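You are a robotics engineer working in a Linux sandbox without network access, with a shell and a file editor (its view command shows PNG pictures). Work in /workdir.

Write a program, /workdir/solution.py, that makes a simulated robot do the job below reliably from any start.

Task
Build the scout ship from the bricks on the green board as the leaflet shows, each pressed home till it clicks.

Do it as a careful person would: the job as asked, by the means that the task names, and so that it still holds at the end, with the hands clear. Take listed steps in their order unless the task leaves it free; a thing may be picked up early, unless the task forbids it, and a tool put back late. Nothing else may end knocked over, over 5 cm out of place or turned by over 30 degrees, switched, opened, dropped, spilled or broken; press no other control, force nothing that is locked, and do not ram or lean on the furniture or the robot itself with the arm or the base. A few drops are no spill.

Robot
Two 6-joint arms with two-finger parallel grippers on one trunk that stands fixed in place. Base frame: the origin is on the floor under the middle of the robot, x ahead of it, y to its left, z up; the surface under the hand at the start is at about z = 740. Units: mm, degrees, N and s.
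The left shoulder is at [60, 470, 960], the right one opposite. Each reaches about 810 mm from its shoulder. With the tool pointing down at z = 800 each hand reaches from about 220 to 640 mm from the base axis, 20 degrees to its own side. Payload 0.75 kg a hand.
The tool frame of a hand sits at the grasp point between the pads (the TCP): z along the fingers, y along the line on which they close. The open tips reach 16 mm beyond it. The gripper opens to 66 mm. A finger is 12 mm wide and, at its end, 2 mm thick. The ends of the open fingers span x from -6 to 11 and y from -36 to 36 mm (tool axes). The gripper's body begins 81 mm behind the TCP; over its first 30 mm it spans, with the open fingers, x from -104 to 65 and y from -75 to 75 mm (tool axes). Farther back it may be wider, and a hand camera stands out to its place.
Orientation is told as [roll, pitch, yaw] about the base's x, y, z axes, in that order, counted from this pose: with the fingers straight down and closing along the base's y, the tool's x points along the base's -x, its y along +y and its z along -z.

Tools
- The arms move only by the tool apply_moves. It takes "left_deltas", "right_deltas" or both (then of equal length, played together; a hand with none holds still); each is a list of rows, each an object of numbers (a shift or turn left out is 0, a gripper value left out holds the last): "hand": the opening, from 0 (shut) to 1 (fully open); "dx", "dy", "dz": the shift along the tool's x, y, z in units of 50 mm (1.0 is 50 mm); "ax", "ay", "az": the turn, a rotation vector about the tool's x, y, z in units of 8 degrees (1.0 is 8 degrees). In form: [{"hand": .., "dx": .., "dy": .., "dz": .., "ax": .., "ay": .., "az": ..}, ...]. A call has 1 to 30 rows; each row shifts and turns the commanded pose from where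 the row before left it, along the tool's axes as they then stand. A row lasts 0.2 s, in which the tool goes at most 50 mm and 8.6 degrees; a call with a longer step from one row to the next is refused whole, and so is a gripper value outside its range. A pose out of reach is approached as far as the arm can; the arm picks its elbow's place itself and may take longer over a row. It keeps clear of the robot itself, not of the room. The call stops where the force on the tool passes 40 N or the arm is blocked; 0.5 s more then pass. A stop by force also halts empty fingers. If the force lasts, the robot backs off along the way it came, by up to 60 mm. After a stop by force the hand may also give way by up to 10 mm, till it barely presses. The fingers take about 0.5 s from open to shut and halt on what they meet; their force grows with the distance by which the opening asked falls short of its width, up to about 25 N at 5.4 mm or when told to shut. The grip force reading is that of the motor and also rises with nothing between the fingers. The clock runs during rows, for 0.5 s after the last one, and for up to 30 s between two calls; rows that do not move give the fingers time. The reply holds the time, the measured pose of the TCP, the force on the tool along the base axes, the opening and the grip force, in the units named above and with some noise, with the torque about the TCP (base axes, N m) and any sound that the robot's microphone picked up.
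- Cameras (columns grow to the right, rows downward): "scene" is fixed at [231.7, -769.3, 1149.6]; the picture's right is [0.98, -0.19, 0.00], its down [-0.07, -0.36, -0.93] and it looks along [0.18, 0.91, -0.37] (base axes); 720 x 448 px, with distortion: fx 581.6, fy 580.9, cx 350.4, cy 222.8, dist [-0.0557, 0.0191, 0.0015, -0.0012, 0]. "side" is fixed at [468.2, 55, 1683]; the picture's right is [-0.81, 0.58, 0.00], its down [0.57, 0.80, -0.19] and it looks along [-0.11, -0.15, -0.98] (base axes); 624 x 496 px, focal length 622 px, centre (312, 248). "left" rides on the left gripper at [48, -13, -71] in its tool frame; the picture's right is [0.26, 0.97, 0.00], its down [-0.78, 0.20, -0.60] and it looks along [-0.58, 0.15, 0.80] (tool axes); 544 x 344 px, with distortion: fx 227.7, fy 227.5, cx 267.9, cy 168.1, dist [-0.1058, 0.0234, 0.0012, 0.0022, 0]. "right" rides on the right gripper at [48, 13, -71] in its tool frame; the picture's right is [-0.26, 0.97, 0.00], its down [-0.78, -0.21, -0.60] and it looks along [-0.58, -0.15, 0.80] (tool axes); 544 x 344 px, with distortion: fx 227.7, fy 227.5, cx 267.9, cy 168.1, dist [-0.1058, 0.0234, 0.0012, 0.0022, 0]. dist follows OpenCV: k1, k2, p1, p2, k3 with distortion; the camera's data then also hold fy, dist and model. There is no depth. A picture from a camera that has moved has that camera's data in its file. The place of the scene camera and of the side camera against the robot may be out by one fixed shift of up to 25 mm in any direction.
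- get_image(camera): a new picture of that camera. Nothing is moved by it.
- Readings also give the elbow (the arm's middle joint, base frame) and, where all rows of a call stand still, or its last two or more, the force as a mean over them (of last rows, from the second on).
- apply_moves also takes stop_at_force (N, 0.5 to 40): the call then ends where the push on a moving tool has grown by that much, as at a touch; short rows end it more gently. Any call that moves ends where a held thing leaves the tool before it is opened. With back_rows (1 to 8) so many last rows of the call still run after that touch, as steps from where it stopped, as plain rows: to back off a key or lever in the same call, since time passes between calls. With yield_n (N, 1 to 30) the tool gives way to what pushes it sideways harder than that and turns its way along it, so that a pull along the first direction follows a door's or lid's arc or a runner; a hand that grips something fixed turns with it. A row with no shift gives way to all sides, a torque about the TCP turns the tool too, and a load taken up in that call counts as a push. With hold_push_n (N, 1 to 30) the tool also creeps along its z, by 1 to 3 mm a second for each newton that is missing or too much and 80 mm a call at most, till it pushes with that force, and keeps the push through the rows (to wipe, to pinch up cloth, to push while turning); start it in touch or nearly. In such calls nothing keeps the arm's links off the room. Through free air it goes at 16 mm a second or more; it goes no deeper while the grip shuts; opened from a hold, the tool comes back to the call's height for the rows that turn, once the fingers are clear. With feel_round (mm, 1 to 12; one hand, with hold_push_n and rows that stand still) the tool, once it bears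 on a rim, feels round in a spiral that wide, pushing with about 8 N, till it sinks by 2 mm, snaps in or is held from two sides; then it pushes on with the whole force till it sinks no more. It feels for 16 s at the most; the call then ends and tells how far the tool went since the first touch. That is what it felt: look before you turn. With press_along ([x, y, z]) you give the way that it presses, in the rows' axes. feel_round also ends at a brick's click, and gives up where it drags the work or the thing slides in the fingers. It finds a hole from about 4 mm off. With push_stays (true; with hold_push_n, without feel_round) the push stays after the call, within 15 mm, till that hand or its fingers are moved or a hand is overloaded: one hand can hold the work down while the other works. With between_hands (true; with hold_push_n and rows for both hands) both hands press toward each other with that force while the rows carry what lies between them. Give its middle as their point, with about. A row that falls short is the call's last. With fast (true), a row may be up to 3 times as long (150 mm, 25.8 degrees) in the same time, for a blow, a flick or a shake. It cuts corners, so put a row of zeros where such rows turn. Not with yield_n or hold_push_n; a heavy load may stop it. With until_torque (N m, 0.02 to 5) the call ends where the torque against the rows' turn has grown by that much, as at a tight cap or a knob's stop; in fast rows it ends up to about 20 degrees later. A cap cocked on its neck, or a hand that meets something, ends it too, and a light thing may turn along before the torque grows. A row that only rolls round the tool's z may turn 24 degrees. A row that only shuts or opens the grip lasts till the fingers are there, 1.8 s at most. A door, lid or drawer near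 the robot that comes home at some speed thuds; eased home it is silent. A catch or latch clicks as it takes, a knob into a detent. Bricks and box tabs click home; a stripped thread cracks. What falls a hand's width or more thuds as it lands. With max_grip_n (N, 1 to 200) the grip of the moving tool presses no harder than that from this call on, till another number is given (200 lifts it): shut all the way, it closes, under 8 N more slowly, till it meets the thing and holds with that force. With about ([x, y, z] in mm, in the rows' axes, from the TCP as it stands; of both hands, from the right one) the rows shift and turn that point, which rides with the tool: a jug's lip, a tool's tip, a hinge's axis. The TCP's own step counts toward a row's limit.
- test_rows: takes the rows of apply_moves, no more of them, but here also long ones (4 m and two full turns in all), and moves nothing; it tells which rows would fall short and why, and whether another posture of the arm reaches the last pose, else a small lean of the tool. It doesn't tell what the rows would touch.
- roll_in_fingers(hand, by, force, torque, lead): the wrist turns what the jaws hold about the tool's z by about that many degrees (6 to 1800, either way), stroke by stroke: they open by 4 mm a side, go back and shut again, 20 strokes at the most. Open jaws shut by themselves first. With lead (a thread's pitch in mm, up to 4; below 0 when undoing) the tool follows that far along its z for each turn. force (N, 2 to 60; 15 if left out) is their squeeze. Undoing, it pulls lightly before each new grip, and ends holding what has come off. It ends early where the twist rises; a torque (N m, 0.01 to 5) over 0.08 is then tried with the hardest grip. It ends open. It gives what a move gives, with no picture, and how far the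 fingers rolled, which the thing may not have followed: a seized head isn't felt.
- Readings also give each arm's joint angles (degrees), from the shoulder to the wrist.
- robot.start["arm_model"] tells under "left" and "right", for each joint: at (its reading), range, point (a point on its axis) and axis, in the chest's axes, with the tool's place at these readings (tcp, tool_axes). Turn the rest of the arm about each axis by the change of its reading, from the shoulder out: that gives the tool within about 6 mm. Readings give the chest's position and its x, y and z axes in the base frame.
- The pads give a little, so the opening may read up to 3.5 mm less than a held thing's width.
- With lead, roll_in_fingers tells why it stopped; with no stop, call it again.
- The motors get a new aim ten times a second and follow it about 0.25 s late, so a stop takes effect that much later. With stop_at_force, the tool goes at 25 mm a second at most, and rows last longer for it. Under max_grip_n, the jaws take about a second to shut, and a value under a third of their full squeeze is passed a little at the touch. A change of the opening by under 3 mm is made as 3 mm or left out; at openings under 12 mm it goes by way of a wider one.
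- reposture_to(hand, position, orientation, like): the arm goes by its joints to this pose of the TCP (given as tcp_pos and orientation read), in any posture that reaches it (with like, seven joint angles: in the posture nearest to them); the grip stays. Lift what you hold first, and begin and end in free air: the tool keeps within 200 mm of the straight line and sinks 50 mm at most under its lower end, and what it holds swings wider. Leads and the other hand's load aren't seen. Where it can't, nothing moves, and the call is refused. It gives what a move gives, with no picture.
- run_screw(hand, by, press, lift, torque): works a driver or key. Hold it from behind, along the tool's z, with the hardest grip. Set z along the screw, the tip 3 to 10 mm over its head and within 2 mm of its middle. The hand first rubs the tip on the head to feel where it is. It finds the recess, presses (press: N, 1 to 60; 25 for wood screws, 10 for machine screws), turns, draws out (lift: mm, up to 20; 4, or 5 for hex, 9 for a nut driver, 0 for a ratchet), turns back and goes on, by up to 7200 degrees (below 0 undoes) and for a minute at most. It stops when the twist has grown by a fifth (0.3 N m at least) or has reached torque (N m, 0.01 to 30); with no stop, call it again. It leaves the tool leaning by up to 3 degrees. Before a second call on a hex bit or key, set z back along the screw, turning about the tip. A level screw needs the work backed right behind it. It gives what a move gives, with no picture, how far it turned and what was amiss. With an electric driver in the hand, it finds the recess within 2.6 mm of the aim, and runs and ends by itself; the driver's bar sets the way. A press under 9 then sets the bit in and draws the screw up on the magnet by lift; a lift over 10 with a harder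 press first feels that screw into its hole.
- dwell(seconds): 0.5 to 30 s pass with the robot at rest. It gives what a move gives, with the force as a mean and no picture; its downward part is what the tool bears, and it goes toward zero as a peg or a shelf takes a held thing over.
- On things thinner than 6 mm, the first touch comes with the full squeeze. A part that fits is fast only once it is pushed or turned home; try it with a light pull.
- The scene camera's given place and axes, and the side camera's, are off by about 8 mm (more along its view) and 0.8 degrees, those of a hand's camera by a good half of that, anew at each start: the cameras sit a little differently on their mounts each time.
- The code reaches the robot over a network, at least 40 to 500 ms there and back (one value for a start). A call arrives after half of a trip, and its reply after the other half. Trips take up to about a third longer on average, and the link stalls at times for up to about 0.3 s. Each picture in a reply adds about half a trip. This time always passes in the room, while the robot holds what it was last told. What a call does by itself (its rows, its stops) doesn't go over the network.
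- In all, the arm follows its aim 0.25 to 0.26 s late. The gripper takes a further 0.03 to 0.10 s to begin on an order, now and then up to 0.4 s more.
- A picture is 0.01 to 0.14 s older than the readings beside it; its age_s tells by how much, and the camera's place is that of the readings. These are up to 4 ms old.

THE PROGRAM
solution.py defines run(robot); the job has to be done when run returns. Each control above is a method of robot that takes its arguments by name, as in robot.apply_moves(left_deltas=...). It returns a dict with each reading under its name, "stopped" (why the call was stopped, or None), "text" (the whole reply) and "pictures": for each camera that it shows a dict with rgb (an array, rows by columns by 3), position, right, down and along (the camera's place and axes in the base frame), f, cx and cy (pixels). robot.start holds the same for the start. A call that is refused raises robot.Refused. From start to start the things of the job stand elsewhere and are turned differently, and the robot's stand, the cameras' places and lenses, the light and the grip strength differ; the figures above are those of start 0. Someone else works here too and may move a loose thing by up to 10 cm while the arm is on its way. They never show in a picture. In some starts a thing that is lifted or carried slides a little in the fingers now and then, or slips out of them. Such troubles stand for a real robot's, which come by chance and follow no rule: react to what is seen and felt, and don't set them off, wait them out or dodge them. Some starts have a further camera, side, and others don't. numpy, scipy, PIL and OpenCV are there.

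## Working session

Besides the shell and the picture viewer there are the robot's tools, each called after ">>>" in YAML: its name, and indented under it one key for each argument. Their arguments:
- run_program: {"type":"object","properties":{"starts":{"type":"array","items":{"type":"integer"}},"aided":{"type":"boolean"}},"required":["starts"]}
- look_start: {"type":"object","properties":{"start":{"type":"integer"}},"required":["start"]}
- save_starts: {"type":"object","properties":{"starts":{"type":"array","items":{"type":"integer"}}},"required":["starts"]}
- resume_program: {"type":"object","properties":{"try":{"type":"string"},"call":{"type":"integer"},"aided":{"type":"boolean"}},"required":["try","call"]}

Start 0 reads:
t: 0.0
left_tcp_pos: [338.1, 100.8, 1025.2]
left_orientation: [0.7, 0.5, -0.2]
left_contact_force: [0.6, 0.8, 0.2]
left_moment: [-0.02, 0.01, -0.01]
left_grip_width: 66.0
left_grasp_force: 0.0
left_joint angles: [53.0, 21.6, 0.0, 66.9, 0.0, 92.5, 52.7]
left_elbow: [160.0, 338.0, 1217.0]
right_tcp_pos: [359.4, -212.4, 1037.3]
right_orientation: [-0.5, 0.6, 0.4]
right_contact_force: [0.4, -0.6, 0.1]
right_moment: [-0.04, -0.01, 0.0]
right_grip_width: 66.0
right_grasp_force: 0.1
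right_joint angles: [40.7, 7.5, 0.0, 85.0, 0.0, 88.4, 40.3]
right_elbow: [133.9, -405.9, 1250.0]
chest position: [-0.0, -0.0, 960.2]
chest axes: [[1.0, 0.0004, 0.0], [-0.0004, 1.0, 0.0], [0.0, 0.0, 1.0]]
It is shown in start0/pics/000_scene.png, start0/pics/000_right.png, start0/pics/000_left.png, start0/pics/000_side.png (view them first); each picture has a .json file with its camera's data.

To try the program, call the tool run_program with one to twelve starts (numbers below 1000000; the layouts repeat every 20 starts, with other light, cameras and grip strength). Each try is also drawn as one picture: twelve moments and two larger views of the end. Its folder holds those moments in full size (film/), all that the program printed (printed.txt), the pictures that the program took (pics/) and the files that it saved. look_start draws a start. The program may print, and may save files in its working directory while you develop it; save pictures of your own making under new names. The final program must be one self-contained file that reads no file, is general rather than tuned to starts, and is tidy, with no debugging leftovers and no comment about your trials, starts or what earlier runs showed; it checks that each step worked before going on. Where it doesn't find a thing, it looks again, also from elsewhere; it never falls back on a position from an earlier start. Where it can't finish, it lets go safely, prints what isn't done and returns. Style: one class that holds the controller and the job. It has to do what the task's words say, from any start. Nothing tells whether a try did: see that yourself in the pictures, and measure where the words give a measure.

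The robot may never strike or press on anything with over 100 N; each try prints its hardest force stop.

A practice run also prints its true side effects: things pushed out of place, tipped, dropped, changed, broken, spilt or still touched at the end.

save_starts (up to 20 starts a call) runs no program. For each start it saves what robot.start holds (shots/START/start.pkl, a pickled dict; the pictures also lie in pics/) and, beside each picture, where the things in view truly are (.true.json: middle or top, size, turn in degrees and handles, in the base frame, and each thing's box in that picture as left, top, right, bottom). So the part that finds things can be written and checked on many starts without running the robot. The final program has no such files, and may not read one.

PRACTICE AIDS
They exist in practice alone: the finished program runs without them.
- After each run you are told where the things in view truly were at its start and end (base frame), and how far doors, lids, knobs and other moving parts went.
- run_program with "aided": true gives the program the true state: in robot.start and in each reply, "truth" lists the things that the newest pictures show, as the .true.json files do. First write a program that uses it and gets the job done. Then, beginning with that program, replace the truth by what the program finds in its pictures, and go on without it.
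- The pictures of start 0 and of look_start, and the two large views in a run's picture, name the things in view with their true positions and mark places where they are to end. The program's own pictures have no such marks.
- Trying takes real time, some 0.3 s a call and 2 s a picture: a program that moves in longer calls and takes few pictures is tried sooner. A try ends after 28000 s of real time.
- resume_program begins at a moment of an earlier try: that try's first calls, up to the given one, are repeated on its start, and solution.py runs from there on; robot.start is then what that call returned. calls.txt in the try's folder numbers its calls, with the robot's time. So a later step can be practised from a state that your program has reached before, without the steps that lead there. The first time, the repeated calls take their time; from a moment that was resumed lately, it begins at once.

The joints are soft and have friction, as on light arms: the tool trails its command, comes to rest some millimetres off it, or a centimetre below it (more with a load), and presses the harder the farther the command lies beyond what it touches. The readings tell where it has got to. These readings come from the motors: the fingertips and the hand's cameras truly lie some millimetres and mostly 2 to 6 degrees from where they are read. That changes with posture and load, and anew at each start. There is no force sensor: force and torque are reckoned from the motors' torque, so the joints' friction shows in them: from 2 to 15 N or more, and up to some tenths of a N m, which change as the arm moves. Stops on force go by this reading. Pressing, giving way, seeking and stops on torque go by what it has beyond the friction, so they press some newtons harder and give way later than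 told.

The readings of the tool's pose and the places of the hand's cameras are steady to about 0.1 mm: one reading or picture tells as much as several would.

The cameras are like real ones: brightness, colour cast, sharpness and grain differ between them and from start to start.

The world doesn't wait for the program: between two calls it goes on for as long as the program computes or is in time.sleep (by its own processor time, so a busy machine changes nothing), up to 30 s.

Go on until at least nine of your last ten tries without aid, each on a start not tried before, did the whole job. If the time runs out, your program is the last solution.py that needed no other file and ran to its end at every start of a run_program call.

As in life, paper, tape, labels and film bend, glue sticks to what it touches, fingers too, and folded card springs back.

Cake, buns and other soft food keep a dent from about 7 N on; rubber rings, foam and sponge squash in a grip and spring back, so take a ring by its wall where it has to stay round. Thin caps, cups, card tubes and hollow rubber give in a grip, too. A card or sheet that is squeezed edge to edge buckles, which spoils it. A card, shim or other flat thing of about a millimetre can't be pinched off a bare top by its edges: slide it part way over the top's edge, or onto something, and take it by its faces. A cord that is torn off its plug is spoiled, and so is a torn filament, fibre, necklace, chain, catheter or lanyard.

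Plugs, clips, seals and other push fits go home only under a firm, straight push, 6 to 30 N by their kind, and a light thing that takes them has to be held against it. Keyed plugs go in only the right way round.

```bash
cd /workdir; ls -laR . | head -50; cat start0/pics/*.json | head -200; nproc; free -g; python3 -c "import cv2, scipy, numpy; print(cv2.__version__, scipy.__version__, numpy.__version__)"; python3 --version
```

```text
.:
total 16
drwxr-xr-x  4 agent agent 4096 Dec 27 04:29 .
drwxr-xr-x 22 root  root  4096 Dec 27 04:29 ..
drwxr-xr-x  2 agent agent 4096 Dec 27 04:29 pics
drwxr-xr-x  3 agent agent 4096 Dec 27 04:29 start0

./pics:
total 8
drwxr-xr-x 2 agent agent 4096 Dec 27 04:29 .
drwxr-xr-x 4 agent agent 4096 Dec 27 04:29 ..

./start0:
total 12
drwxr-xr-x 3 agent agent 4096 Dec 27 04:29 .
drwxr-xr-x 4 agent agent 4096 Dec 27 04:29 ..
drwxr-xr-x 2 agent agent 4096 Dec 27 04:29 pics

./start0/pics:
total 1472
drwxr-xr-x 2 agent agent   4096 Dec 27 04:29 .
drwxr-xr-x 3 agent agent   4096 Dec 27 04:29 ..
-rw-r--r-- 1 agent agent    272 Jan  1  1970 000_left.json
-rw-r--r-- 1 agent agent 282448 Jan  1  1970 000_left.png
-rw-r--r-- 1 agent agent    277 Jan  1  1970 000_right.json
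-rw-r--r-- 1 agent agent 233528 Jan  1  1970 000_right.png
-rw-r--r-- 1 agent agent    276 Jan  1  1970 000_scene.json
-rw-r--r-- 1 agent agent 478896 Jan  1  1970 000_scene.png
-rw-r--r-- 1 agent agent    193 Jan  1  1970 000_side.json
-rw-r--r-- 1 agent agent 481852 Jan  1  1970 000_side.png
{"position": [290.9, 87.4, 1097.6], "right": [-0.2521, 0.9676, 0.0133], "down": [0.7812, 0.1953, 0.5928], "along": [0.5711, 0.1598, -0.8052], "f": 227.7, "cx": 267.9, "cy": 168.1, "fy": 227.5, "dist": [-0.1058, 0.0234, 0.0012, 0.0022, 0], "model": "radial", "age_s": 0.03}{"position": [312.1, -198.9, 1108.8], "right": [0.2498, 0.9682, -0.0126], "down": [0.7826, -0.1942, 0.5914], "along": [0.5701, -0.1577, -0.8064], "f": 227.7, "cx": 267.9, "cy": 168.1, "fy": 227.5, "dist": [-0.1058, 0.0234, 0.0012, 0.0022, 0], "model": "radial", "age_s": 0.041}{"position": [231.7, -769.3, 1149.6], "right": [0.9816, -0.1911, 0.0], "down": [-0.0699, -0.3589, -0.9307], "along": [0.1779, 0.9136, -0.3657], "f": 581.6, "cx": 350.4, "cy": 222.8, "fy": 580.9, "dist": [-0.0557, 0.0191, 0.0015, -0.0012, 0], "model": "radial", "age_s": 0.068}{"position": [468.2, 55.0, 1683.0], "right": [-0.8129, 0.5824, 0.0], "down": [0.5717, 0.798, -0.1906], "along": [-0.111, -0.1549, -0.9817], "f": 622.0, "cx": 312.0, "cy": 248.0, "age_s": 0.092}2
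               total        used        free      shared  buff/cache   available
Mem:               3           0           3           0           0           3
Swap:              0           0           0
4.12.0 1.16.1 2.3.5
Python 3.13.15
```

View /workdir/start0/pics/000_scene.png

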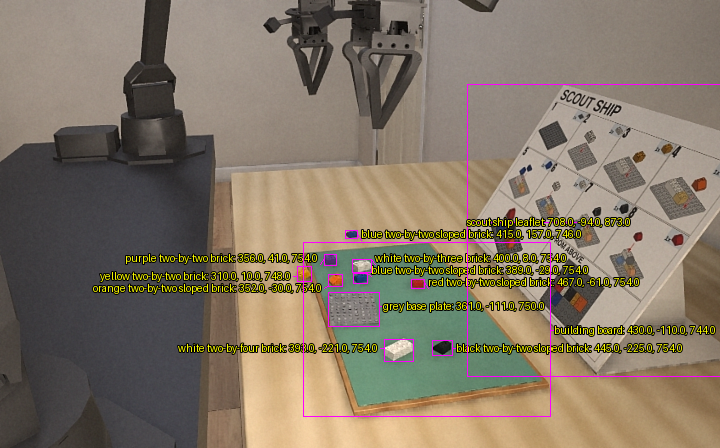

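View /workdir/start0/pics/000_right.png

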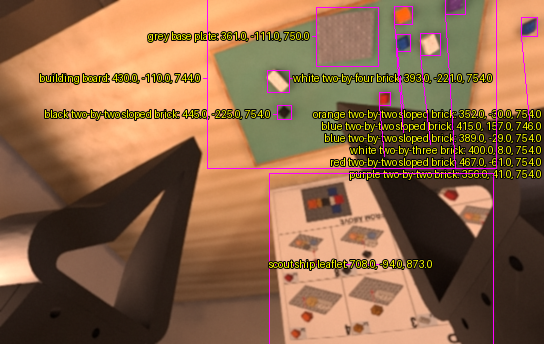

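View /workdir/start0/pics/000_left.png

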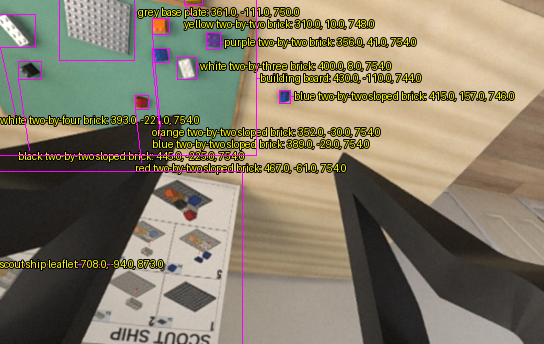

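View /workdir/start0/pics/000_side.png

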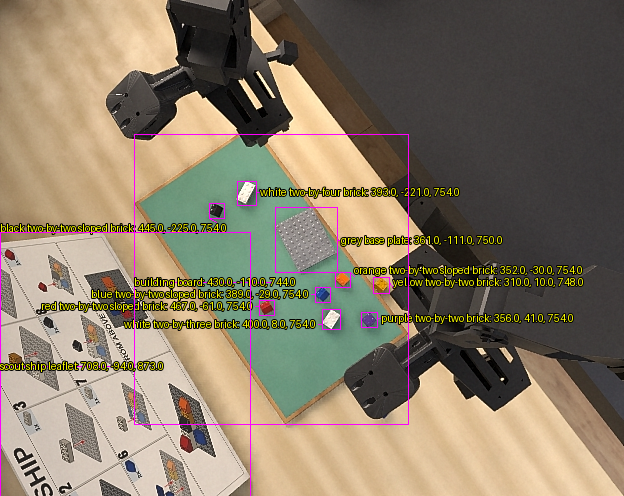

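>>> save_starts:
  starts: [0,1,2,3,4,5,6,7,8,9,10,11,12,13,14,15,16,17,18,19]

```text
shots/0: start.pkl, pics/000_scene.true.json, pics/000_right.true.json, pics/000_left.true.json, pics/000_side.true.json
shots/1: start.pkl, pics/000_scene.true.json, pics/000_right.true.json, pics/000_left.true.json, pics/000_side.true.json
shots/2: start.pkl, pics/000_scene.true.json, pics/000_right.true.json, pics/000_left.true.json, pics/000_side.true.json
shots/3: start.pkl, pics/000_scene.true.json, pics/000_right.true.json, pics/000_left.true.json, pics/000_side.true.json
shots/4: start.pkl, pics/000_scene.true.json, pics/000_right.true.json, pics/000_left.true.json, pics/000_side.true.json
shots/5: start.pkl, pics/000_scene.true.json, pics/000_right.true.json, pics/000_left.true.json, pics/000_side.true.json
shots/6: start.pkl, pics/000_scene.true.json, pics/000_right.true.json, pics/000_left.true.json, pics/000_side.true.json
shots/7: start.pkl, pics/000_scene.true.json, pics/000_right.true.json, pics/000_left.true.json, pics/000_side.true.json
shots/8: start.pkl, pics/000_scene.true.json, pics/000_right.true.json, pics/000_left.true.json, pics/000_side.true.json
shots/9: start.pkl, pics/000_scene.true.json, pics/000_right.true.json, pics/000_left.true.json, pics/000_side.true.json
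shots/10: start.pkl, pics/000_scene.true.json, pics/000_right.true.json, pics/000_left.true.json, pics/000_side.true.json
shots/11: start.pkl, pics/000_scene.true.json, pics/000_right.true.json, pics/000_left.true.json, pics/000_side.true.json
shots/12: start.pkl, pics/000_scene.true.json, pics/000_right.true.json, pics/000_left.true.json, pics/000_side.true.json
shots/13: start.pkl, pics/000_scene.true.json, pics/000_right.true.json, pics/000_left.true.json, pics/000_side.true.json
shots/14: start.pkl, pics/000_scene.true.json, pics/000_right.true.json, pics/000_left.true.json, pics/000_side.true.json
shots/15: start.pkl, pics/000_scene.true.json, pics/000_right.true.json, pics/000_left.true.json, pics/000_side.true.json
shots/16: start.pkl, pics/000_scene.true.json, pics/000_right.true.json, pics/000_left.true.json, pics/000_side.true.json
shots/17: start.pkl, pics/000_scene.true.json, pics/000_right.true.json, pics/000_left.true.json, pics/000_side.true.json
shots/18: start.pkl, pics/000_scene.true.json, pics/000_right.true.json, pics/000_left.true.json, pics/000_side.true.json
shots/19: start.pkl, pics/000_scene.true.json, pics/000_right.true.json, pics/000_left.true.json, pics/000_side.true.json
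```

```bash
cd /workdir; ls -la shots/0 shots/0/pics; cat shots/0/pics/000_scene.true.json; python3 -c "
import pickle
d=pickle.load(open('shots/0/start.pkl','rb'))
for k,v in d.items():
    if k=='pictures':
        for c,p in v.items(): print(c,{a:(b if a!='rgb' else b.shape) for a,b in p.items()})
    else: print(k,repr(v))
"; which gcc g++ cc; pip list 2>/dev/null
```

```text
shots/0:
total 2968
drwxr-xr-x  3 agent agent    4096 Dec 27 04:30 .
drwxr-xr-x 22 agent agent    4096 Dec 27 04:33 ..
drwxr-xr-x  2 agent agent    4096 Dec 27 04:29 pics
-rw-r--r--  1 agent agent 3024350 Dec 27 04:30 start.pkl

shots/0/pics:
total 1460
drwxr-xr-x 2 agent agent   4096 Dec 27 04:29 .
drwxr-xr-x 3 agent agent   4096 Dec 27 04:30 ..
-rw-r--r-- 1 agent agent    272 Jan  1  1970 000_left.json
-rw-r--r-- 1 agent agent 263751 Jan  1  1970 000_left.png
-rw-r--r-- 1 agent agent   2197 Jan  1  1970 000_left.true.json
-rw-r--r-- 1 agent agent    277 Jan  1  1970 000_right.json
-rw-r--r-- 1 agent agent 218756 Jan  1  1970 000_right.png
-rw-r--r-- 1 agent agent   2175 Jan  1  1970 000_right.true.json
-rw-r--r-- 1 agent agent    276 Jan  1  1970 000_scene.json
-rw-r--r-- 1 agent agent 480525 Jan  1  1970 000_scene.png
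-rw-r--r-- 1 agent agent   2220 Jan  1  1970 000_scene.true.json
-rw-r--r-- 1 agent agent    193 Jan  1  1970 000_side.json
-rw-r--r-- 1 agent agent 480799 Jan  1  1970 000_side.png
-rw-r--r-- 1 agent agent   2190 Jan  1  1970 000_side.true.json
{"time_s": 0.0, "things": [{"name": "grey base plate", "centre": [361.0, -111.0, 750.0], "size": [80.0, 64.0, 5.0], "yaw": 82.0, "tilt": 0, "foot_top_z": [748.0, 753.0], "box": [328, 292, 379, 326]}, {"name": "white two-by-four brick", "centre": [393.0, -221.0, 754.0], "size": [32.0, 16.0, 11.0], "yaw": 28.0, "tilt": 0, "foot_top_z": [748.0, 759.0], "box": [384, 339, 413, 361]}, {"name": "yellow two-by-two brick", "centre": [310.0, 10.0, 748.0], "size": [16.0, 16.0, 11.0], "yaw": 104.0, "tilt": 25, "foot_top_z": [740.0, 757.0], "box": [297, 266, 311, 281]}, {"name": "orange two-by-two sloped brick", "centre": [352.0, -30.0, 754.0], "size": [16.0, 16.0, 11.0], "yaw": -169.0, "tilt": 0, "foot_top_z": [748.0, 759.0], "box": [328, 274, 342, 286]}, {"name": "blue two-by-two sloped brick", "centre": [415.0, 157.0, 746.0], "size": [16.0, 16.0, 11.0], "yaw": 103.0, "tilt": 0, "foot_top_z": [740.0, 751.0], "box": [345, 230, 357, 238]}, {"name": "blue two-by-two sloped brick", "centre": [389.0, -29.0, 754.0], "size": [16.0, 16.0, 11.0], "yaw": 103.0, "tilt": 0, "foot_top_z": [748.0, 759.0], "box": [353, 273, 367, 283]}, {"name": "white two-by-three brick", "centre": [400.0, 8.0, 754.0], "size": [24.0, 16.0, 11.0], "yaw": -159.0, "tilt": 0, "foot_top_z": [748.0, 759.0], "box": [352, 259, 371, 272]}, {"name": "black two-by-two sloped brick", "centre": [445.0, -225.0, 754.0], "size": [16.0, 16.0, 11.0], "yaw": 122.0, "tilt": 0, "foot_top_z": [748.0, 759.0], "box": [432, 340, 452, 355]}, {"name": "red two-by-two sloped brick", "centre": [467.0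, -61.0, 754.0], "size": [16.0, 16.0, 11.0], "yaw": 83.0, "tilt": 0, "foot_top_z": [748.0, 759.0], "box": [411, 279, 424, 288]}, {"name": "purple two-by-two brick", "centre": [356.0, 41.0, 754.0], "size": [16.0, 16.0, 11.0], "yaw": -86.0, "tilt": 0, "foot_top_z": [748.0, 759.0], "box": [324, 254, 336, 265]}, {"name": "building board", "centre": [430.0, -110.0, 744.0], "size": [400.0, 220.0, 8.0], "yaw": -90.0, "tilt": 0, "foot_top_z": [740.0, 748.0], "box": [303, 242, 550, 416]}, {"name": "scout ship leaflet", "centre": [708.0, -94.0, 873.0], "size": [420.0, 193.0, 265.0], "yaw": -92.0, "tilt": 0, "foot_top_z": [740.0, 1005.0], "box": [467, 84, 724, 376]}]}stopped None
text 't: 0.0\nleft_tcp_pos: [338.1, 100.8, 1025.2]\nleft_orientation: [0.7, 0.5, -0.2]\nleft_contact_force: [0.6, 0.8, 0.2]\nleft_moment: [-0.02, 0.01, -0.01]\nleft_grip_width: 66.0\nleft_grasp_force: 0.0\nleft_joint angles: [53.0, 21.6, 0.0, 66.9, 0.0, 92.5, 52.7]\nleft_elbow: [160.0, 338.0, 1217.0]\nright_tcp_pos: [359.4, -212.4, 1037.3]\nright_orientation: [-0.5, 0.6, 0.4]\nright_contact_force: [0.4, -0.6, 0.1]\nright_moment: [-0.04, -0.01, 0.0]\nright_grip_width: 66.0\nright_grasp_force: 0.1\nright_joint angles: [40.7, 7.5, 0.0, 85.0, 0.0, 88.4, 40.3]\nright_elbow: [133.9, -405.9, 1250.0]\nchest position: [-0.0, -0.0, 960.2]\nchest axes: [[1.0, 0.0004, 0.0], [-0.0004, 1.0, 0.0], [0.0, 0.0, 1.0]]'
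t 0.0
left_tcp_pos [338.1, 100.8, 1025.2]
left_orientation [0.7, 0.5, -0.2]
left_contact_force [0.6, 0.8, 0.2]
left_moment [-0.02, 0.01, -0.01]
left_grip_width 66.0
left_grasp_force 0.0
left_joint angles [53.0, 21.6, 0.0, 66.9, 0.0, 92.5, 52.7]
left_elbow [160.0, 338.0, 1217.0]
right_tcp_pos [359.4, -212.4, 1037.3]
right_orientation [-0.5, 0.6, 0.4]
right_contact_force [0.4, -0.6, 0.1]
right_moment [-0.04, -0.01, 0.0]
right_grip_width 66.0
right_grasp_force 0.1
right_joint angles [40.7, 7.5, 0.0, 85.0, 0.0, 88.4, 40.3]
right_elbow [133.9, -405.9, 1250.0]
chest position [-0.0, -0.0, 960.2]
chest axes [[1.0, 0.0004, 0.0], [-0.0004, 1.0, 0.0], [0.0, 0.0, 1.0]]
scene {'position': array([ 231.7, -769.3, 1149.6]), 'right': array([ 0.9816, -0.1911,  0.    ]), 'down': array([-0.0699, -0.3589, -0.9307]), 'along': array([ 0.1779,  0.9136, -0.3657]), 'f': 581.6, 'cx': 350.4, 'cy': 222.8, 'fy': 580.9, 'dist': array([-0.0557,  0.0191,  0.0015, -0.0012,  0.    ]), 'model': 'radial', 'age_s': 0.068, 'rgb': (448, 720, 3)}
right {'position': array([ 312.1, -198.9, 1108.8]), 'right': array([ 0.2498,  0.9682, -0.0126]), 'down': array([ 0.7826, -0.1942,  0.5914]), 'along': array([ 0.5701, -0.1577, -0.8064]), 'f': 227.7, 'cx': 267.9, 'cy': 168.1, 'fy': 227.5, 'dist': array([-0.1058,  0.0234,  0.0012,  0.0022,  0.    ]), 'model': 'radial', 'age_s': 0.041, 'rgb': (344, 544, 3)}
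left {'position': array([ 290.9,   87.4, 1097.6]), 'right': array([-0.2521,  0.9676,  0.0133]), 'down': array([0.7812, 0.1953, 0.5928]), 'along': array([ 0.5711,  0.1598, -0.8052]), 'f': 227.7, 'cx': 267.9, 'cy': 168.1, 'fy': 227.5, 'dist': array([-0.1058,  0.0234,  0.0012,  0.0022,  0.    ]), 'model': 'radial', 'age_s': 0.03, 'rgb': (344, 544, 3)}
side {'position': array([ 468.2,   55. , 1683. ]), 'right': array([-0.8129,  0.5824,  0.    ]), 'down': array([ 0.5717,  0.798 , -0.1906]), 'along': array([-0.111 , -0.1549, -0.9817]), 'f': 622.0, 'cx': 312.0, 'cy': 248.0, 'age_s': 0.092, 'rgb': (496, 624, 3)}
arm_model {'left': {'at': [53.01, 21.58, 0.0, 66.89, 0.0, 92.46, 52.71], 'range': [[-175.0, 175.0], [-104.0, 70.0], [0.0, 0.0], [2.0, 178.0], [-175.0, 175.0], [-105.0, 126.0], [-175.0, 175.0]], 'point': [[60.0, 470.0, -48.1], [60.0, 470.0, 0.0], [60.0, 470.0, 0.0], [159.7, 337.6, 257.1], [280.0, 177.9, 262.4], [340.2, 98.1, 265.0], [339.1, 99.5, 160.3]], 'axis': [[0.0, 0.0, -1.0], [0.7987, 0.6017, 0.0], [0.0, 0.0, 0.0], [0.7987, 0.6017, 0.0], [-0.6015, 0.7984, -0.0266], [0.7987, 0.6017, 0.0], [0.0098, -0.013, 0.9999]], 'slides': [False, False, False, False, False, False, False], 'tcp': [338.3, 100.7, 65.3], 'tool_axes': [[-0.9999, 0.0044, 0.0091], [0.0045, 0.9999, 0.013], [-0.0091, 0.013, -0.9999]]}, 'right': {'at': [40.69, 7.46, 0.0, 84.95, 0.04, 88.44, 40.31], 'range': [[-175.0, 175.0], [-104.0, 70.0], [0.0, 0.0], [2.0, 178.0], [-175.0, 175.0], [-105.0, 126.0], [-175.0, 175.0]], 'point': [[60.0, -470.0, -48.0], [60.0, -470.0, 0.0], [60.0, -470.0, 0.0], [134.3, -406.1, 289.7], [285.8, -275.8, 281.3], [361.6, -210.7, 277.1], [360.3, -211.6, 172.3]], 'axis': [[0.0, 0.0, 1.0], [-0.652, 0.7582, 0.0], [0.0, 0.0, 0.0], [-0.652, 0.7582, 0.0], [0.7575, 0.6514, -0.0422], [-0.652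, 0.7582, 0.0007], [-0.0118, -0.0092, -0.9999]], 'slides': [False, False, False, False, False, False, False], 'tcp': [359.3, -212.5, 77.4], 'tool_axes': [[-0.9999, -0.0059, 0.0111], [-0.006, 0.9999, -0.0092], [-0.011, -0.0092, -0.9999]]}}which: no gcc in (/usr/local/sbin:/usr/local/bin:/usr/sbin:/usr/bin:/sbin:/bin)
which: no g++ in (/usr/local/sbin:/usr/local/bin:/usr/sbin:/usr/bin:/sbin:/bin)
which: no cc in (/usr/local/sbin:/usr/local/bin:/usr/sbin:/usr/bin:/sbin:/bin)
```

```bash
cd /workdir; mkdir -p dev view; cat > dev/summ.py <<'E'
import pickle,json,glob
for s in range(20):
    d=pickle.load(open(f'shots/{s}/start.pkl','rb'))
    T={}
    seen=[]
    for f in glob.glob(f'shots/{s}/pics/*.true.json'):
        for t in json.load(open(f))['things']:
            k=(t['name'],tuple(t['centre']))
            T[k]=t
    print('== start',s,list(d['pictures']),d['left_tcp_pos'],d['right_tcp_pos'],d['chest position'],d['left_orientation'])
    for k,t in T.items(): print('   ',t['name'].replace('two-by-','2x'),t['centre'],t['size'] if 'brick' not in t['name'] else '',t['yaw'],t['tilt'])
E
python3 dev/summ.py
```

```text
== start 0 ['scene', 'right', 'left', 'side'] [338.1, 100.8, 1025.2] [359.4, -212.4, 1037.3] [-0.0, -0.0, 960.2] [0.7, 0.5, -0.2]
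    grey base plate [361.0, -111.0, 750.0] [80.0, 64.0, 5.0] 82.0 0
    white 2xfour brick [393.0, -221.0, 754.0]  28.0 0
    yellow 2xtwo brick [310.0, 10.0, 748.0]  104.0 25
    orange 2xtwo sloped brick [352.0, -30.0, 754.0]  -169.0 0
    blue 2xtwo sloped brick [415.0, 157.0, 746.0]  103.0 0
    blue 2xtwo sloped brick [389.0, -29.0, 754.0]  103.0 0
    white 2xthree brick [400.0, 8.0, 754.0]  -159.0 0
    black 2xtwo sloped brick [445.0, -225.0, 754.0]  122.0 0
    red 2xtwo sloped brick [467.0, -61.0, 754.0]  83.0 0
    purple 2xtwo brick [356.0, 41.0, 754.0]  -86.0 0
    building board [430.0, -110.0, 744.0] [400.0, 220.0, 8.0] -90.0 0
    scout ship leaflet [708.0, -94.0, 873.0] [420.0, 193.0, 265.0] -92.0 0
== start 1 ['scene', 'right', 'left', 'side'] [280.2, 68.8, 1077.1] [304.2, -179.3, 1067.6] [-0.1, 0.1, 960.1] [0.9, 0.5, -0.3]
    grey base plate [331.0, -110.0, 750.0] [80.0, 64.0, 5.0] -89.0 0
    white 2xfour brick [256.0, -66.0, 748.0]  -87.0 90
    yellow 2xtwo brick [277.0, 87.0, 753.0]  -19.0 18
    orange 2xtwo sloped brick [436.0, -183.0, 754.0]  158.0 0
    blue 2xtwo sloped brick [350.0, 140.0, 746.0]  96.0 0
    blue 2xtwo sloped brick [428.0, -78.0, 754.0]  -95.0 0
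    white 2xthree brick [360.0, -6.0, 754.0]  146.0 0
    black 2xtwo sloped brick [335.0, -217.0, 754.0]  72.0 0
    red 2xtwo sloped brick [375.0, -181.0, 754.0]  141.0 0
    purple 2xtwo brick [306.0, 40.0, 754.0]  -86.0 0
    building board [380.0, -110.0, 744.0] [400.0, 220.0, 8.0] -90.0 0
    scout ship leaflet [656.0, -58.0, 873.0] [420.0, 193.0, 265.0] -79.0 0
== start 2 ['scene', 'right', 'left', 'side'] [354.8, 219.7, 1020.8] [334.4, -110.9, 991.5] [0.0, 0.0, 959.9] [0.5, 0.7, -0.1]
    grey base plate [425.0, 24.0, 750.0] [80.0, 64.0, 5.0] 160.0 0
    white 2xfour brick [509.0, -129.0, 754.0]  -116.0 0
    yellow 2xtwo brick [347.0, 171.0, 746.0]  -168.0 180
    orange 2xtwo sloped brick [417.0, -52.0, 754.0]  127.0 0
    blue 2xtwo sloped brick [438.0, 262.0, 746.0]  -82.0 0
    blue 2xtwo sloped brick [530.0, 55.0, 754.0]  64.0 0
    white 2xthree brick [405.0, -116.0, 754.0]  -88.0 0
    black 2xtwo sloped brick [468.0, 104.0, 754.0]  90.0 0
    red 2xtwo sloped brick [535.0, -31.0, 754.0]  133.0 0
    purple 2xtwo brick [406.0, 140.0, 754.0]  -86.0 0
    building board [480.0, -10.0, 744.0] [400.0, 220.0, 8.0] -90.0 0
== start 3 ['scene', 'right', 'left', 'side'] [355.9, 218.4, 1045.7] [332.6, -116.7, 1010.9] [-0.2, -0.0, 959.7] [0.5, 0.6, -0.1]
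    grey base plate [431.0, -10.0, 750.0] [80.0, 64.0, 5.0] -89.0 0
    white 2xfour brick [458.0, -117.0, 754.0]  -91.0 0
    yellow 2xtwo brick [476.0, 173.0, 754.0]  -170.0 0
    orange 2xtwo sloped brick [509.0, -9.0, 754.0]  88.0 0
    blue 2xtwo sloped brick [577.0, 124.0, 754.0]  55.0 0
    blue 2xtwo sloped brick [515.0, -42.0, 754.0]  -132.0 0
    white 2xthree brick [368.0, -68.0, 751.0]  3.0 32
    black 2xtwo sloped brick [394.0, 85.0, 754.0]  -128.0 0
    red 2xtwo sloped brick [457.0, 66.0, 754.0]  -37.0 0
    purple 2xtwo brick [406.0, 140.0, 754.0]  -86.0 0
    building board [480.0, -10.0, 744.0] [400.0, 220.0, 8.0] -90.0 0
== start 4 ['scene', 'right', 'left', 'side'] [335.8, 109.3, 1033.2] [319.0, -150.9, 1020.8] [-0.1, -0.0, 959.8] [0.8, 0.4, -0.2]
    grey base plate [332.0, -123.0, 750.0] [80.0, 64.0, 5.0] -88.0 0
    white 2xfour brick [257.0, -106.0, 748.0]  83.0 90
    yellow 2xtwo brick [346.0, 133.0, 746.0]  146.0 0
    orange 2xtwo sloped brick [363.0, -38.0, 754.0]  -56.0 0
    blue 2xtwo sloped brick [296.0, 100.0, 746.0]  74.0 0
    blue 2xtwo sloped brick [428.0, -196.0, 754.0]  31.0 0
    white 2xthree brick [261.0, -153.0, 749.0]  109.0 28
    black 2xtwo sloped brick [279.0, -50.0, 754.0]  -36.0 0
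    red 2xtwo sloped brick [324.0, -55.0, 754.0]  3.0 0
    building board [381.0, -123.0, 744.0] [400.0, 220.0, 8.0] -90.0 0
    purple 2xtwo brick [306.0, 27.0, 754.0]  -86.0 0
    scout ship leaflet [634.0, -158.0, 873.0] [420.0, 193.0, 265.0] -83.0 0
== start 5 ['scene', 'right', 'left', 'side'] [384.2, 315.0, 1061.1] [283.0, -56.7, 1035.2] [-0.1, 0.1, 959.9] [0.4, 0.7, -0.1]
    grey base plate [381.0, 40.0, 750.0] [80.0, 64.0, 5.0] -89.0 0
    white 2xfour brick [445.0, -78.0, 754.0]  59.0 0
    yellow 2xtwo brick [280.0, 163.0, 746.0]  -129.0 0
    orange 2xtwo sloped brick [490.0, 46.0, 754.0]  -144.0 0
    blue 2xtwo sloped brick [449.0, 231.0, 754.0]  -35.0 0
    blue 2xtwo sloped brick [408.0, 122.0, 754.0]  105.0 0
    white 2xthree brick [308.0, 75.0, 749.0]  127.0 14
    black 2xtwo sloped brick [459.0, 145.0, 754.0]  95.0 0
    red 2xtwo sloped brick [446.0, 16.0, 754.0]  -49.0 0
    purple 2xtwo brick [356.0, 190.0, 754.0]  -86.0 0
    building board [430.0, 40.0, 744.0] [400.0, 220.0, 8.0] -90.0 0
    scout ship leaflet [686.0, 138.0, 873.0] [420.0, 193.0, 265.0] -81.0 0
== start 6 ['scene', 'right', 'left', 'side'] [336.7, 105.5, 1044.8] [316.0, -156.2, 1038.5] [-0.1, 0.0, 960.1] [0.8, 0.5, -0.2]
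    grey base plate [381.0, -60.0, 750.0] [80.0, 64.0, 5.0] -89.0 0
    white 2xfour brick [344.0, -130.0, 754.0]  118.0 0
    yellow 2xtwo brick [338.0, 172.0, 746.0]  -28.0 0
    orange 2xtwo sloped brick [389.0, 13.0, 754.0]  39.0 0
    blue 2xtwo sloped brick [423.0, 149.0, 749.0]  115.0 20
    blue 2xtwo sloped brick [479.0, -93.0, 754.0]  77.0 0
    white 2xthree brick [319.0, -83.0, 752.0]  -150.0 28
    black 2xtwo sloped brick [414.0, 48.0, 754.0]  -38.0 0
    red 2xtwo sloped brick [472.0, -132.0, 754.0]  28.0 0
    purple 2xtwo brick [356.0, 90.0, 754.0]  -86.0 0
    building board [430.0, -60.0, 744.0] [400.0, 220.0, 8.0] -90.0 0
    scout ship leaflet [698.0, -124.0, 873.0] [420.0, 193.0, 265.0] -96.0 0
== start 7 ['scene', 'right', 'left', 'side'] [326.7, 133.7, 1024.9] [318.5, -152.4, 1060.9] [0.3, 0.2, 960.0] [0.8, 0.6, -0.2]
    grey base plate [331.0, -110.0, 750.0] [80.0, 64.0, 5.0] -89.0 0
    white 2xfour brick [384.0, -221.0, 754.0]  171.0 0
    yellow 2xtwo brick [366.0, 133.0, 746.0]  92.0 0
    orange 2xtwo sloped brick [397.0, -123.0, 754.0]  -13.0 0
    blue 2xtwo sloped brick [428.0, 165.0, 746.0]  -166.0 0
    blue 2xtwo sloped brick [372.0, -38.0, 754.0]  -158.0 0
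    white 2xthree brick [269.0, -3.0, 752.0]  66.0 36
    black 2xtwo sloped brick [267.0, -65.0, 751.0]  -127.0 33
    red 2xtwo sloped brick [440.0, -173.0, 754.0]  22.0 0
    purple 2xtwo brick [306.0, 40.0, 754.0]  -86.0 0
    building board [380.0, -110.0, 744.0] [400.0, 220.0, 8.0] -90.0 0
    scout ship leaflet [636.0, -217.0, 873.0] [420.0, 193.0, 265.0] -82.0 0
== start 8 ['scene', 'right', 'left', 'side'] [336.9, 105.7, 1048.9] [324.5, -139.5, 1020.7] [0.1, 0.0, 959.8] [0.8, 0.7, -0.2]
    grey base plate [331.0, -110.0, 750.0] [80.0, 64.0, 5.0] -89.0 0
    white 2xfour brick [393.0, -227.0, 754.0]  -95.0 0
    yellow 2xtwo brick [406.0, 95.0, 750.0]  138.0 24
    orange 2xtwo sloped brick [441.0, -50.0, 754.0]  55.0 0
    blue 2xtwo sloped brick [302.0, 160.0, 746.0]  72.0 0
    blue 2xtwo sloped brick [383.0, -46.0, 754.0]  -32.0 0
    white 2xthree brick [411.0, -6.0, 754.0]  -84.0 0
    black 2xtwo sloped brick [258.0, -59.0, 748.0]  97.0 90
    red 2xtwo sloped brick [413.0, -188.0, 754.0]  179.0 0
    building board [380.0, -110.0, 744.0] [400.0, 220.0, 8.0] -90.0 0
    purple 2xtwo brick [306.0, 40.0, 754.0]  -86.0 0
    scout ship leaflet [638.0, -115.0, 873.0] [420.0, 193.0, 265.0] -87.0 0
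== start 9 ['scene', 'right', 'left', 'side'] [390.7, 282.6, 1006.2] [285.3, -41.5, 1063.0] [-0.1, -0.1, 959.9] [0.4, 0.7, -0.1]
    grey base plate [416.0, 116.0, 750.0] [80.0, 64.0, 5.0] 161.0 0
    white 2xfour brick [458.0, -17.0, 754.0]  -91.0 0
    yellow 2xtwo brick [473.0, 215.0, 754.0]  149.0 0
    orange 2xtwo sloped brick [515.0, 5.0, 754.0]  125.0 0
    blue 2xtwo sloped brick [507.0, 262.0, 754.0]  11.0 0
    blue 2xtwo sloped brick [453.0, 47.0, 754.0]  -122.0 0
    white 2xthree brick [405.0, -16.0, 754.0]  -88.0 0
    black 2xtwo sloped brick [509.0, 195.0, 754.0]  95.0 0
    red 2xtwo sloped brick [493.0, 47.0, 754.0]  147.0 0
    purple 2xtwo brick [406.0, 240.0, 754.0]  -86.0 0
    building board [480.0, 90.0, 744.0] [400.0, 220.0, 8.0] -90.0 0
== start 10 ['scene', 'right', 'left', 'side'] [389.3, 224.7, 1021.1] [376.3, -177.6, 982.7] [0.1, 0.0, 960.0] [0.5, 0.7, -0.1]
    grey base plate [378.0, -1.0, 750.0] [80.0, 64.0, 5.0] 142.0 0
    white 2xfour brick [457.0, -156.0, 754.0]  41.0 0
    yellow 2xtwo brick [313.0, 130.0, 748.0]  7.0 90
    orange 2xtwo sloped brick [399.0, -118.0, 754.0]  -39.0 0
    blue 2xtwo sloped brick [426.0, 177.0, 746.0]  66.0 0
    blue 2xtwo sloped brick [428.0, -74.0, 754.0]  -114.0 0
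    white 2xthree brick [355.0, -166.0, 754.0]  -88.0 0
    black 2xtwo sloped brick [336.0, -80.0, 754.0]  138.0 0
    red 2xtwo sloped brick [377.0, -77.0, 754.0]  -146.0 0
    building board [430.0, -60.0, 744.0] [400.0, 220.0, 8.0] -90.0 0
    purple 2xtwo brick [356.0, 91.0, 754.0]  -86.0 0
    scout ship leaflet [664.0, -112.0, 873.0] [420.0, 193.0, 265.0] -88.0 0
== start 11 ['scene', 'right', 'left', 'side'] [320.6, 148.3, 1023.8] [334.3, -110.8, 1010.8] [0.2, 0.0, 959.9] [0.6, 0.6, -0.1]
    grey base plate [387.0, 13.0, 750.0] [80.0, 64.0, 5.0] 178.0 0
    white 2xfour brick [327.0, -167.0, 754.0]  73.0 0
    yellow 2xtwo brick [379.0, 164.0, 746.0]  -8.0 0
    orange 2xtwo sloped brick [440.0, -143.0, 754.0]  78.0 0
    blue 2xtwo sloped brick [531.0, 67.0, 754.0]  -60.0 0
    blue 2xtwo sloped brick [480.0, -137.0, 754.0]  -118.0 0
    white 2xthree brick [317.0, -50.0, 751.0]  -55.0 26
    black 2xtwo sloped brick [458.0, -173.0, 754.0]  -8.0 0
    red 2xtwo sloped brick [483.0, -94.0, 754.0]  -162.0 0
    purple 2xtwo brick [356.0, 90.0, 754.0]  -86.0 0
    building board [430.0, -60.0, 744.0] [400.0, 220.0, 8.0] -90.0 0
    scout ship leaflet [699.0, -146.0, 873.0] [420.0, 193.0, 265.0] -99.0 0
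== start 12 ['scene', 'right', 'left', 'side'] [335.5, 248.9, 1076.2] [287.1, -22.4, 1051.4] [0.0, 0.0, 960.1] [0.2, 0.6, -0.1]
    grey base plate [393.0, 37.0, 750.0] [80.0, 64.0, 5.0] -89.0 0
    white 2xfour brick [454.0, -58.0, 754.0]  -78.0 0
    yellow 2xtwo brick [363.0, 239.0, 751.0]  -153.0 37
    orange 2xtwo sloped brick [411.0, 117.0, 754.0]  162.0 0
    blue 2xtwo sloped brick [444.0, 280.0, 746.0]  -84.0 0
    blue 2xtwo sloped brick [377.0, 102.0, 754.0]  -76.0 0
    white 2xthree brick [310.0, 12.0, 746.0]  68.0 0
    black 2xtwo sloped brick [448.0, 149.0, 754.0]  -171.0 0
    red 2xtwo sloped brick [457.0, 3.0, 754.0]  74.0 0
    purple 2xtwo brick [368.0, 187.0, 754.0]  -86.0 0
    building board [442.0, 37.0, 744.0] [400.0, 220.0, 8.0] -90.0 0
== start 13 ['scene', 'right', 'left', 'side'] [312.2, 166.4, 1069.1] [341.6, -86.5, 1039.2] [-0.1, -0.1, 960.2] [0.7, 0.6, -0.1]
    grey base plate [381.0, -10.0, 750.0] [80.0, 64.0, 5.0] -89.0 0
    white 2xfour brick [316.0, 70.0, 751.0]  -130.0 19
    yellow 2xtwo brick [392.0, 134.0, 754.0]  -168.0 0
    orange 2xtwo sloped brick [448.0, -94.0, 754.0]  32.0 0
    blue 2xtwo sloped brick [434.0, 261.0, 746.0]  55.0 0
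    blue 2xtwo sloped brick [363.0, 54.0, 754.0]  65.0 0
    white 2xthree brick [311.0, -105.0, 746.0]  -88.0 0
    black 2xtwo sloped brick [459.0, 95.0, 754.0]  95.0 0
    red 2xtwo sloped brick [406.0, 66.0, 754.0]  -89.0 0
    purple 2xtwo brick [356.0, 140.0, 754.0]  -86.0 0
    building board [430.0, -10.0, 744.0] [400.0, 220.0, 8.0] -90.0 0
    scout ship leaflet [710.0, 34.0, 873.0] [420.0, 193.0, 265.0] -99.0 0
== start 14 ['scene', 'right', 'left', 'side'] [350.8, 26.5, 993.6] [440.9, -356.3, 1053.8] [0.1, 0.0, 960.0] [0.8, 0.6, -0.3]
    grey base plate [298.0, -170.0, 750.0] [80.0, 64.0, 5.0] -134.0 0
    white 2xfour brick [241.0, -265.0, 754.0]  -136.0 0
    yellow 2xtwo brick [399.0, 3.0, 754.0]  -55.0 18
    orange 2xtwo sloped brick [360.0, -190.0, 754.0]  86.0 0
    blue 2xtwo sloped brick [325.0, -11.0, 743.0]  -158.0 140
    blue 2xtwo sloped brick [418.0, -197.0, 754.0]  -51.0 0
    white 2xthree brick [306.0, -69.0, 750.0]  -3.0 21
    black 2xtwo sloped brick [427.0, -152.0, 754.0]  50.0 0
    red 2xtwo sloped brick [346.0, -235.0, 754.0]  -133.0 0
    scout ship leaflet [487.0, -395.0, 873.0] [420.0, 193.0, 265.0] -137.0 0
    purple 2xtwo brick [386.0, -46.0, 754.0]  -131.0 0
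    building board [332.0, -205.0, 744.0] [400.0, 220.0, 8.0] -135.0 0
== start 15 ['scene', 'right', 'left', 'side'] [401.7, 220.6, 1006.8] [330.9, -122.2, 1029.0] [-0.0, -0.1, 960.0] [0.6, 0.6, -0.1]
    grey base plate [407.0, -71.0, 750.0] [80.0, 64.0, 5.0] -38.0 0
    white 2xfour brick [462.0, -176.0, 754.0]  31.0 0
    yellow 2xtwo brick [412.0, 188.0, 746.0]  35.0 0
    orange 2xtwo sloped brick [509.0, -59.0, 754.0]  88.0 0
    blue 2xtwo sloped brick [463.0, 90.0, 754.0]  -83.0 0
    blue 2xtwo sloped brick [519.0, -107.0, 754.0]  -101.0 0
    white 2xthree brick [474.0, 32.0, 754.0]  -151.0 0
    black 2xtwo sloped brick [422.0, 50.0, 754.0]  11.0 0
    red 2xtwo sloped brick [512.0, -143.0, 754.0]  -92.0 0
    purple 2xtwo brick [406.0, 90.0, 754.0]  -86.0 0
    building board [480.0, -60.0, 744.0] [400.0, 220.0, 8.0] -90.0 0
== start 16 ['scene', 'right', 'left', 'side'] [410.8, 352.6, 1037.6] [349.0, -44.0, 993.5] [-0.2, -0.1, 960.1] [0.2, 0.7, 0.0]
    grey base plate [331.0, 90.0, 750.0] [80.0, 64.0, 5.0] -89.0 0
    white 2xfour brick [394.0, -17.0, 754.0]  -44.0 0
    yellow 2xtwo brick [427.0, 342.0, 746.0]  150.0 0
    orange 2xtwo sloped brick [388.0, 93.0, 754.0]  7.0 0
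    blue 2xtwo sloped brick [324.0, 283.0, 754.0]  -159.0 0
    blue 2xtwo sloped brick [434.0, 73.0, 754.0]  35.0 0
    white 2xthree brick [257.0, -31.0, 748.0]  -79.0 90
    black 2xtwo sloped brick [309.0, 182.0, 754.0]  174.0 0
    red 2xtwo sloped brick [376.0, 27.0, 754.0]  -4.0 0
    building board [380.0, 90.0, 744.0] [400.0, 220.0, 8.0] -90.0 0
    purple 2xtwo brick [306.0, 240.0, 754.0]  -86.0 0
    scout ship leaflet [652.0, 141.0, 873.0] [420.0, 193.0, 265.0] -80.0 0
== start 17 ['scene', 'right', 'left', 'side'] [410.6, 281.7, 1016.3] [280.0, -70.8, 1073.2] [0.1, -0.1, 960.2] [0.3, 0.7, -0.1]
    grey base plate [381.0, -10.0, 750.0] [80.0, 64.0, 5.0] -89.0 0
    white 2xfour brick [317.0, -95.0, 751.0]  57.0 21
    yellow 2xtwo brick [438.0, 227.0, 746.0]  -130.0 0
    orange 2xtwo sloped brick [426.0, -81.0, 754.0]  67.0 0
    blue 2xtwo sloped brick [334.0, 195.0, 750.0]  99.0 44
    blue 2xtwo sloped brick [485.0, 76.0, 754.0]  19.0 0
    white 2xthree brick [417.0, 81.0, 754.0]  -104.0 0
    black 2xtwo sloped brick [304.0, 54.0, 748.0]  -23.0 90
    red 2xtwo sloped brick [459.0, 33.0, 754.0]  -79.0 0
    purple 2xtwo brick [356.0, 140.0, 754.0]  -86.0 0
    building board [430.0, -10.0, 744.0] [400.0, 220.0, 8.0] -90.0 0
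== start 18 ['scene', 'right', 'left', 'side'] [281.1, 66.6, 1078.4] [375.9, -179.9, 987.4] [0.0, 0.0, 959.8] [0.9, 0.4, -0.3]
    grey base plate [341.0, -37.0, 750.0] [80.0, 64.0, 5.0] -14.0 0
    white 2xfour brick [358.0, -217.0, 754.0]  -91.0 0
    yellow 2xtwo brick [302.0, 144.0, 746.0]  110.0 0
    orange 2xtwo sloped brick [442.0, -155.0, 754.0]  -28.0 0
    blue 2xtwo sloped brick [427.0, 139.0, 746.0]  12.0 0
    blue 2xtwo sloped brick [330.0, -127.0, 754.0]  52.0 0
    white 2xthree brick [302.0, -182.0, 754.0]  -25.0 0
    black 2xtwo sloped brick [409.0, -5.0, 754.0]  95.0 0
    red 2xtwo sloped brick [394.0, -189.0, 754.0]  24.0 0
    building board [380.0, -110.0, 744.0] [400.0, 220.0, 8.0] -90.0 0
    scout ship leaflet [657.0, -133.0, 873.0] [420.0, 193.0, 265.0] -103.0 0
    purple 2xtwo brick [306.0, 40.0, 754.0]  -86.0 0
== start 19 ['scene', 'right', 'left', 'side'] [350.3, 227.0, 1030.8] [280.4, -68.1, 1060.5] [0.0, 0.0, 959.9] [0.5, 0.7, -0.2]
    grey base plate [381.0, -10.0, 750.0] [80.0, 64.0, 5.0] -89.0 0
    white 2xfour brick [345.0, -106.0, 754.0]  160.0 0
    yellow 2xtwo brick [369.0, 200.0, 746.0]  -105.0 0
    orange 2xtwo sloped brick [461.0, 59.0, 754.0]  55.0 0
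    blue 2xtwo sloped brick [395.0, 241.0, 746.0]  -51.0 0
    blue 2xtwo sloped brick [418.0, 62.0, 754.0]  -114.0 0
    white 2xthree brick [311.0, 7.0, 749.0]  -129.0 16
    black 2xtwo sloped brick [439.0, -124.0, 754.0]  -89.0 0
    red 2xtwo sloped brick [466.0, -23.0, 754.0]  -178.0 0
    purple 2xtwo brick [356.0, 140.0, 754.0]  -86.0 0
    building board [430.0, -10.0, 744.0] [400.0, 220.0, 8.0] -90.0 0
```

```bash
cd /workdir; cat > dev/mont.py <<'E'
import cv2,numpy as np,sys
cam=sys.argv[1]; ss=[int(a) for a in sys.argv[3:]]
ims=[cv2.imread(f'shots/{s}/pics/000_{cam}.png') for s in ss]
h=max(i.shape[0] for i in ims); w=max(i.shape[1] for i in ims)
out=[]
for s,i in zip(ss,ims):
    o=np.zeros((h,w,3),np.uint8); o[:i.shape[0],:i.shape[1]]=i; cv2.putText(o,str(s),(5,20),0,0.7,(0,255,255),2); out.append(o)
n=3
while len(out)%n: out.append(np.zeros((h,w,3),np.uint8))
cv2.imwrite(sys.argv[2],np.vstack([np.hstack(out[i:i+n]) for i in range(0,len(out),n)]))
E
python3 dev/mont.py scene view/a.png 0 1 2 3 4 5 6 7 8; python3 dev/mont.py side view/b.png 0 1 2 3 4 5 6 7 8; python3 dev/mont.py right view/c.png 0 1 2 3 4 5 6 7 8
```

```text
(no output)
```

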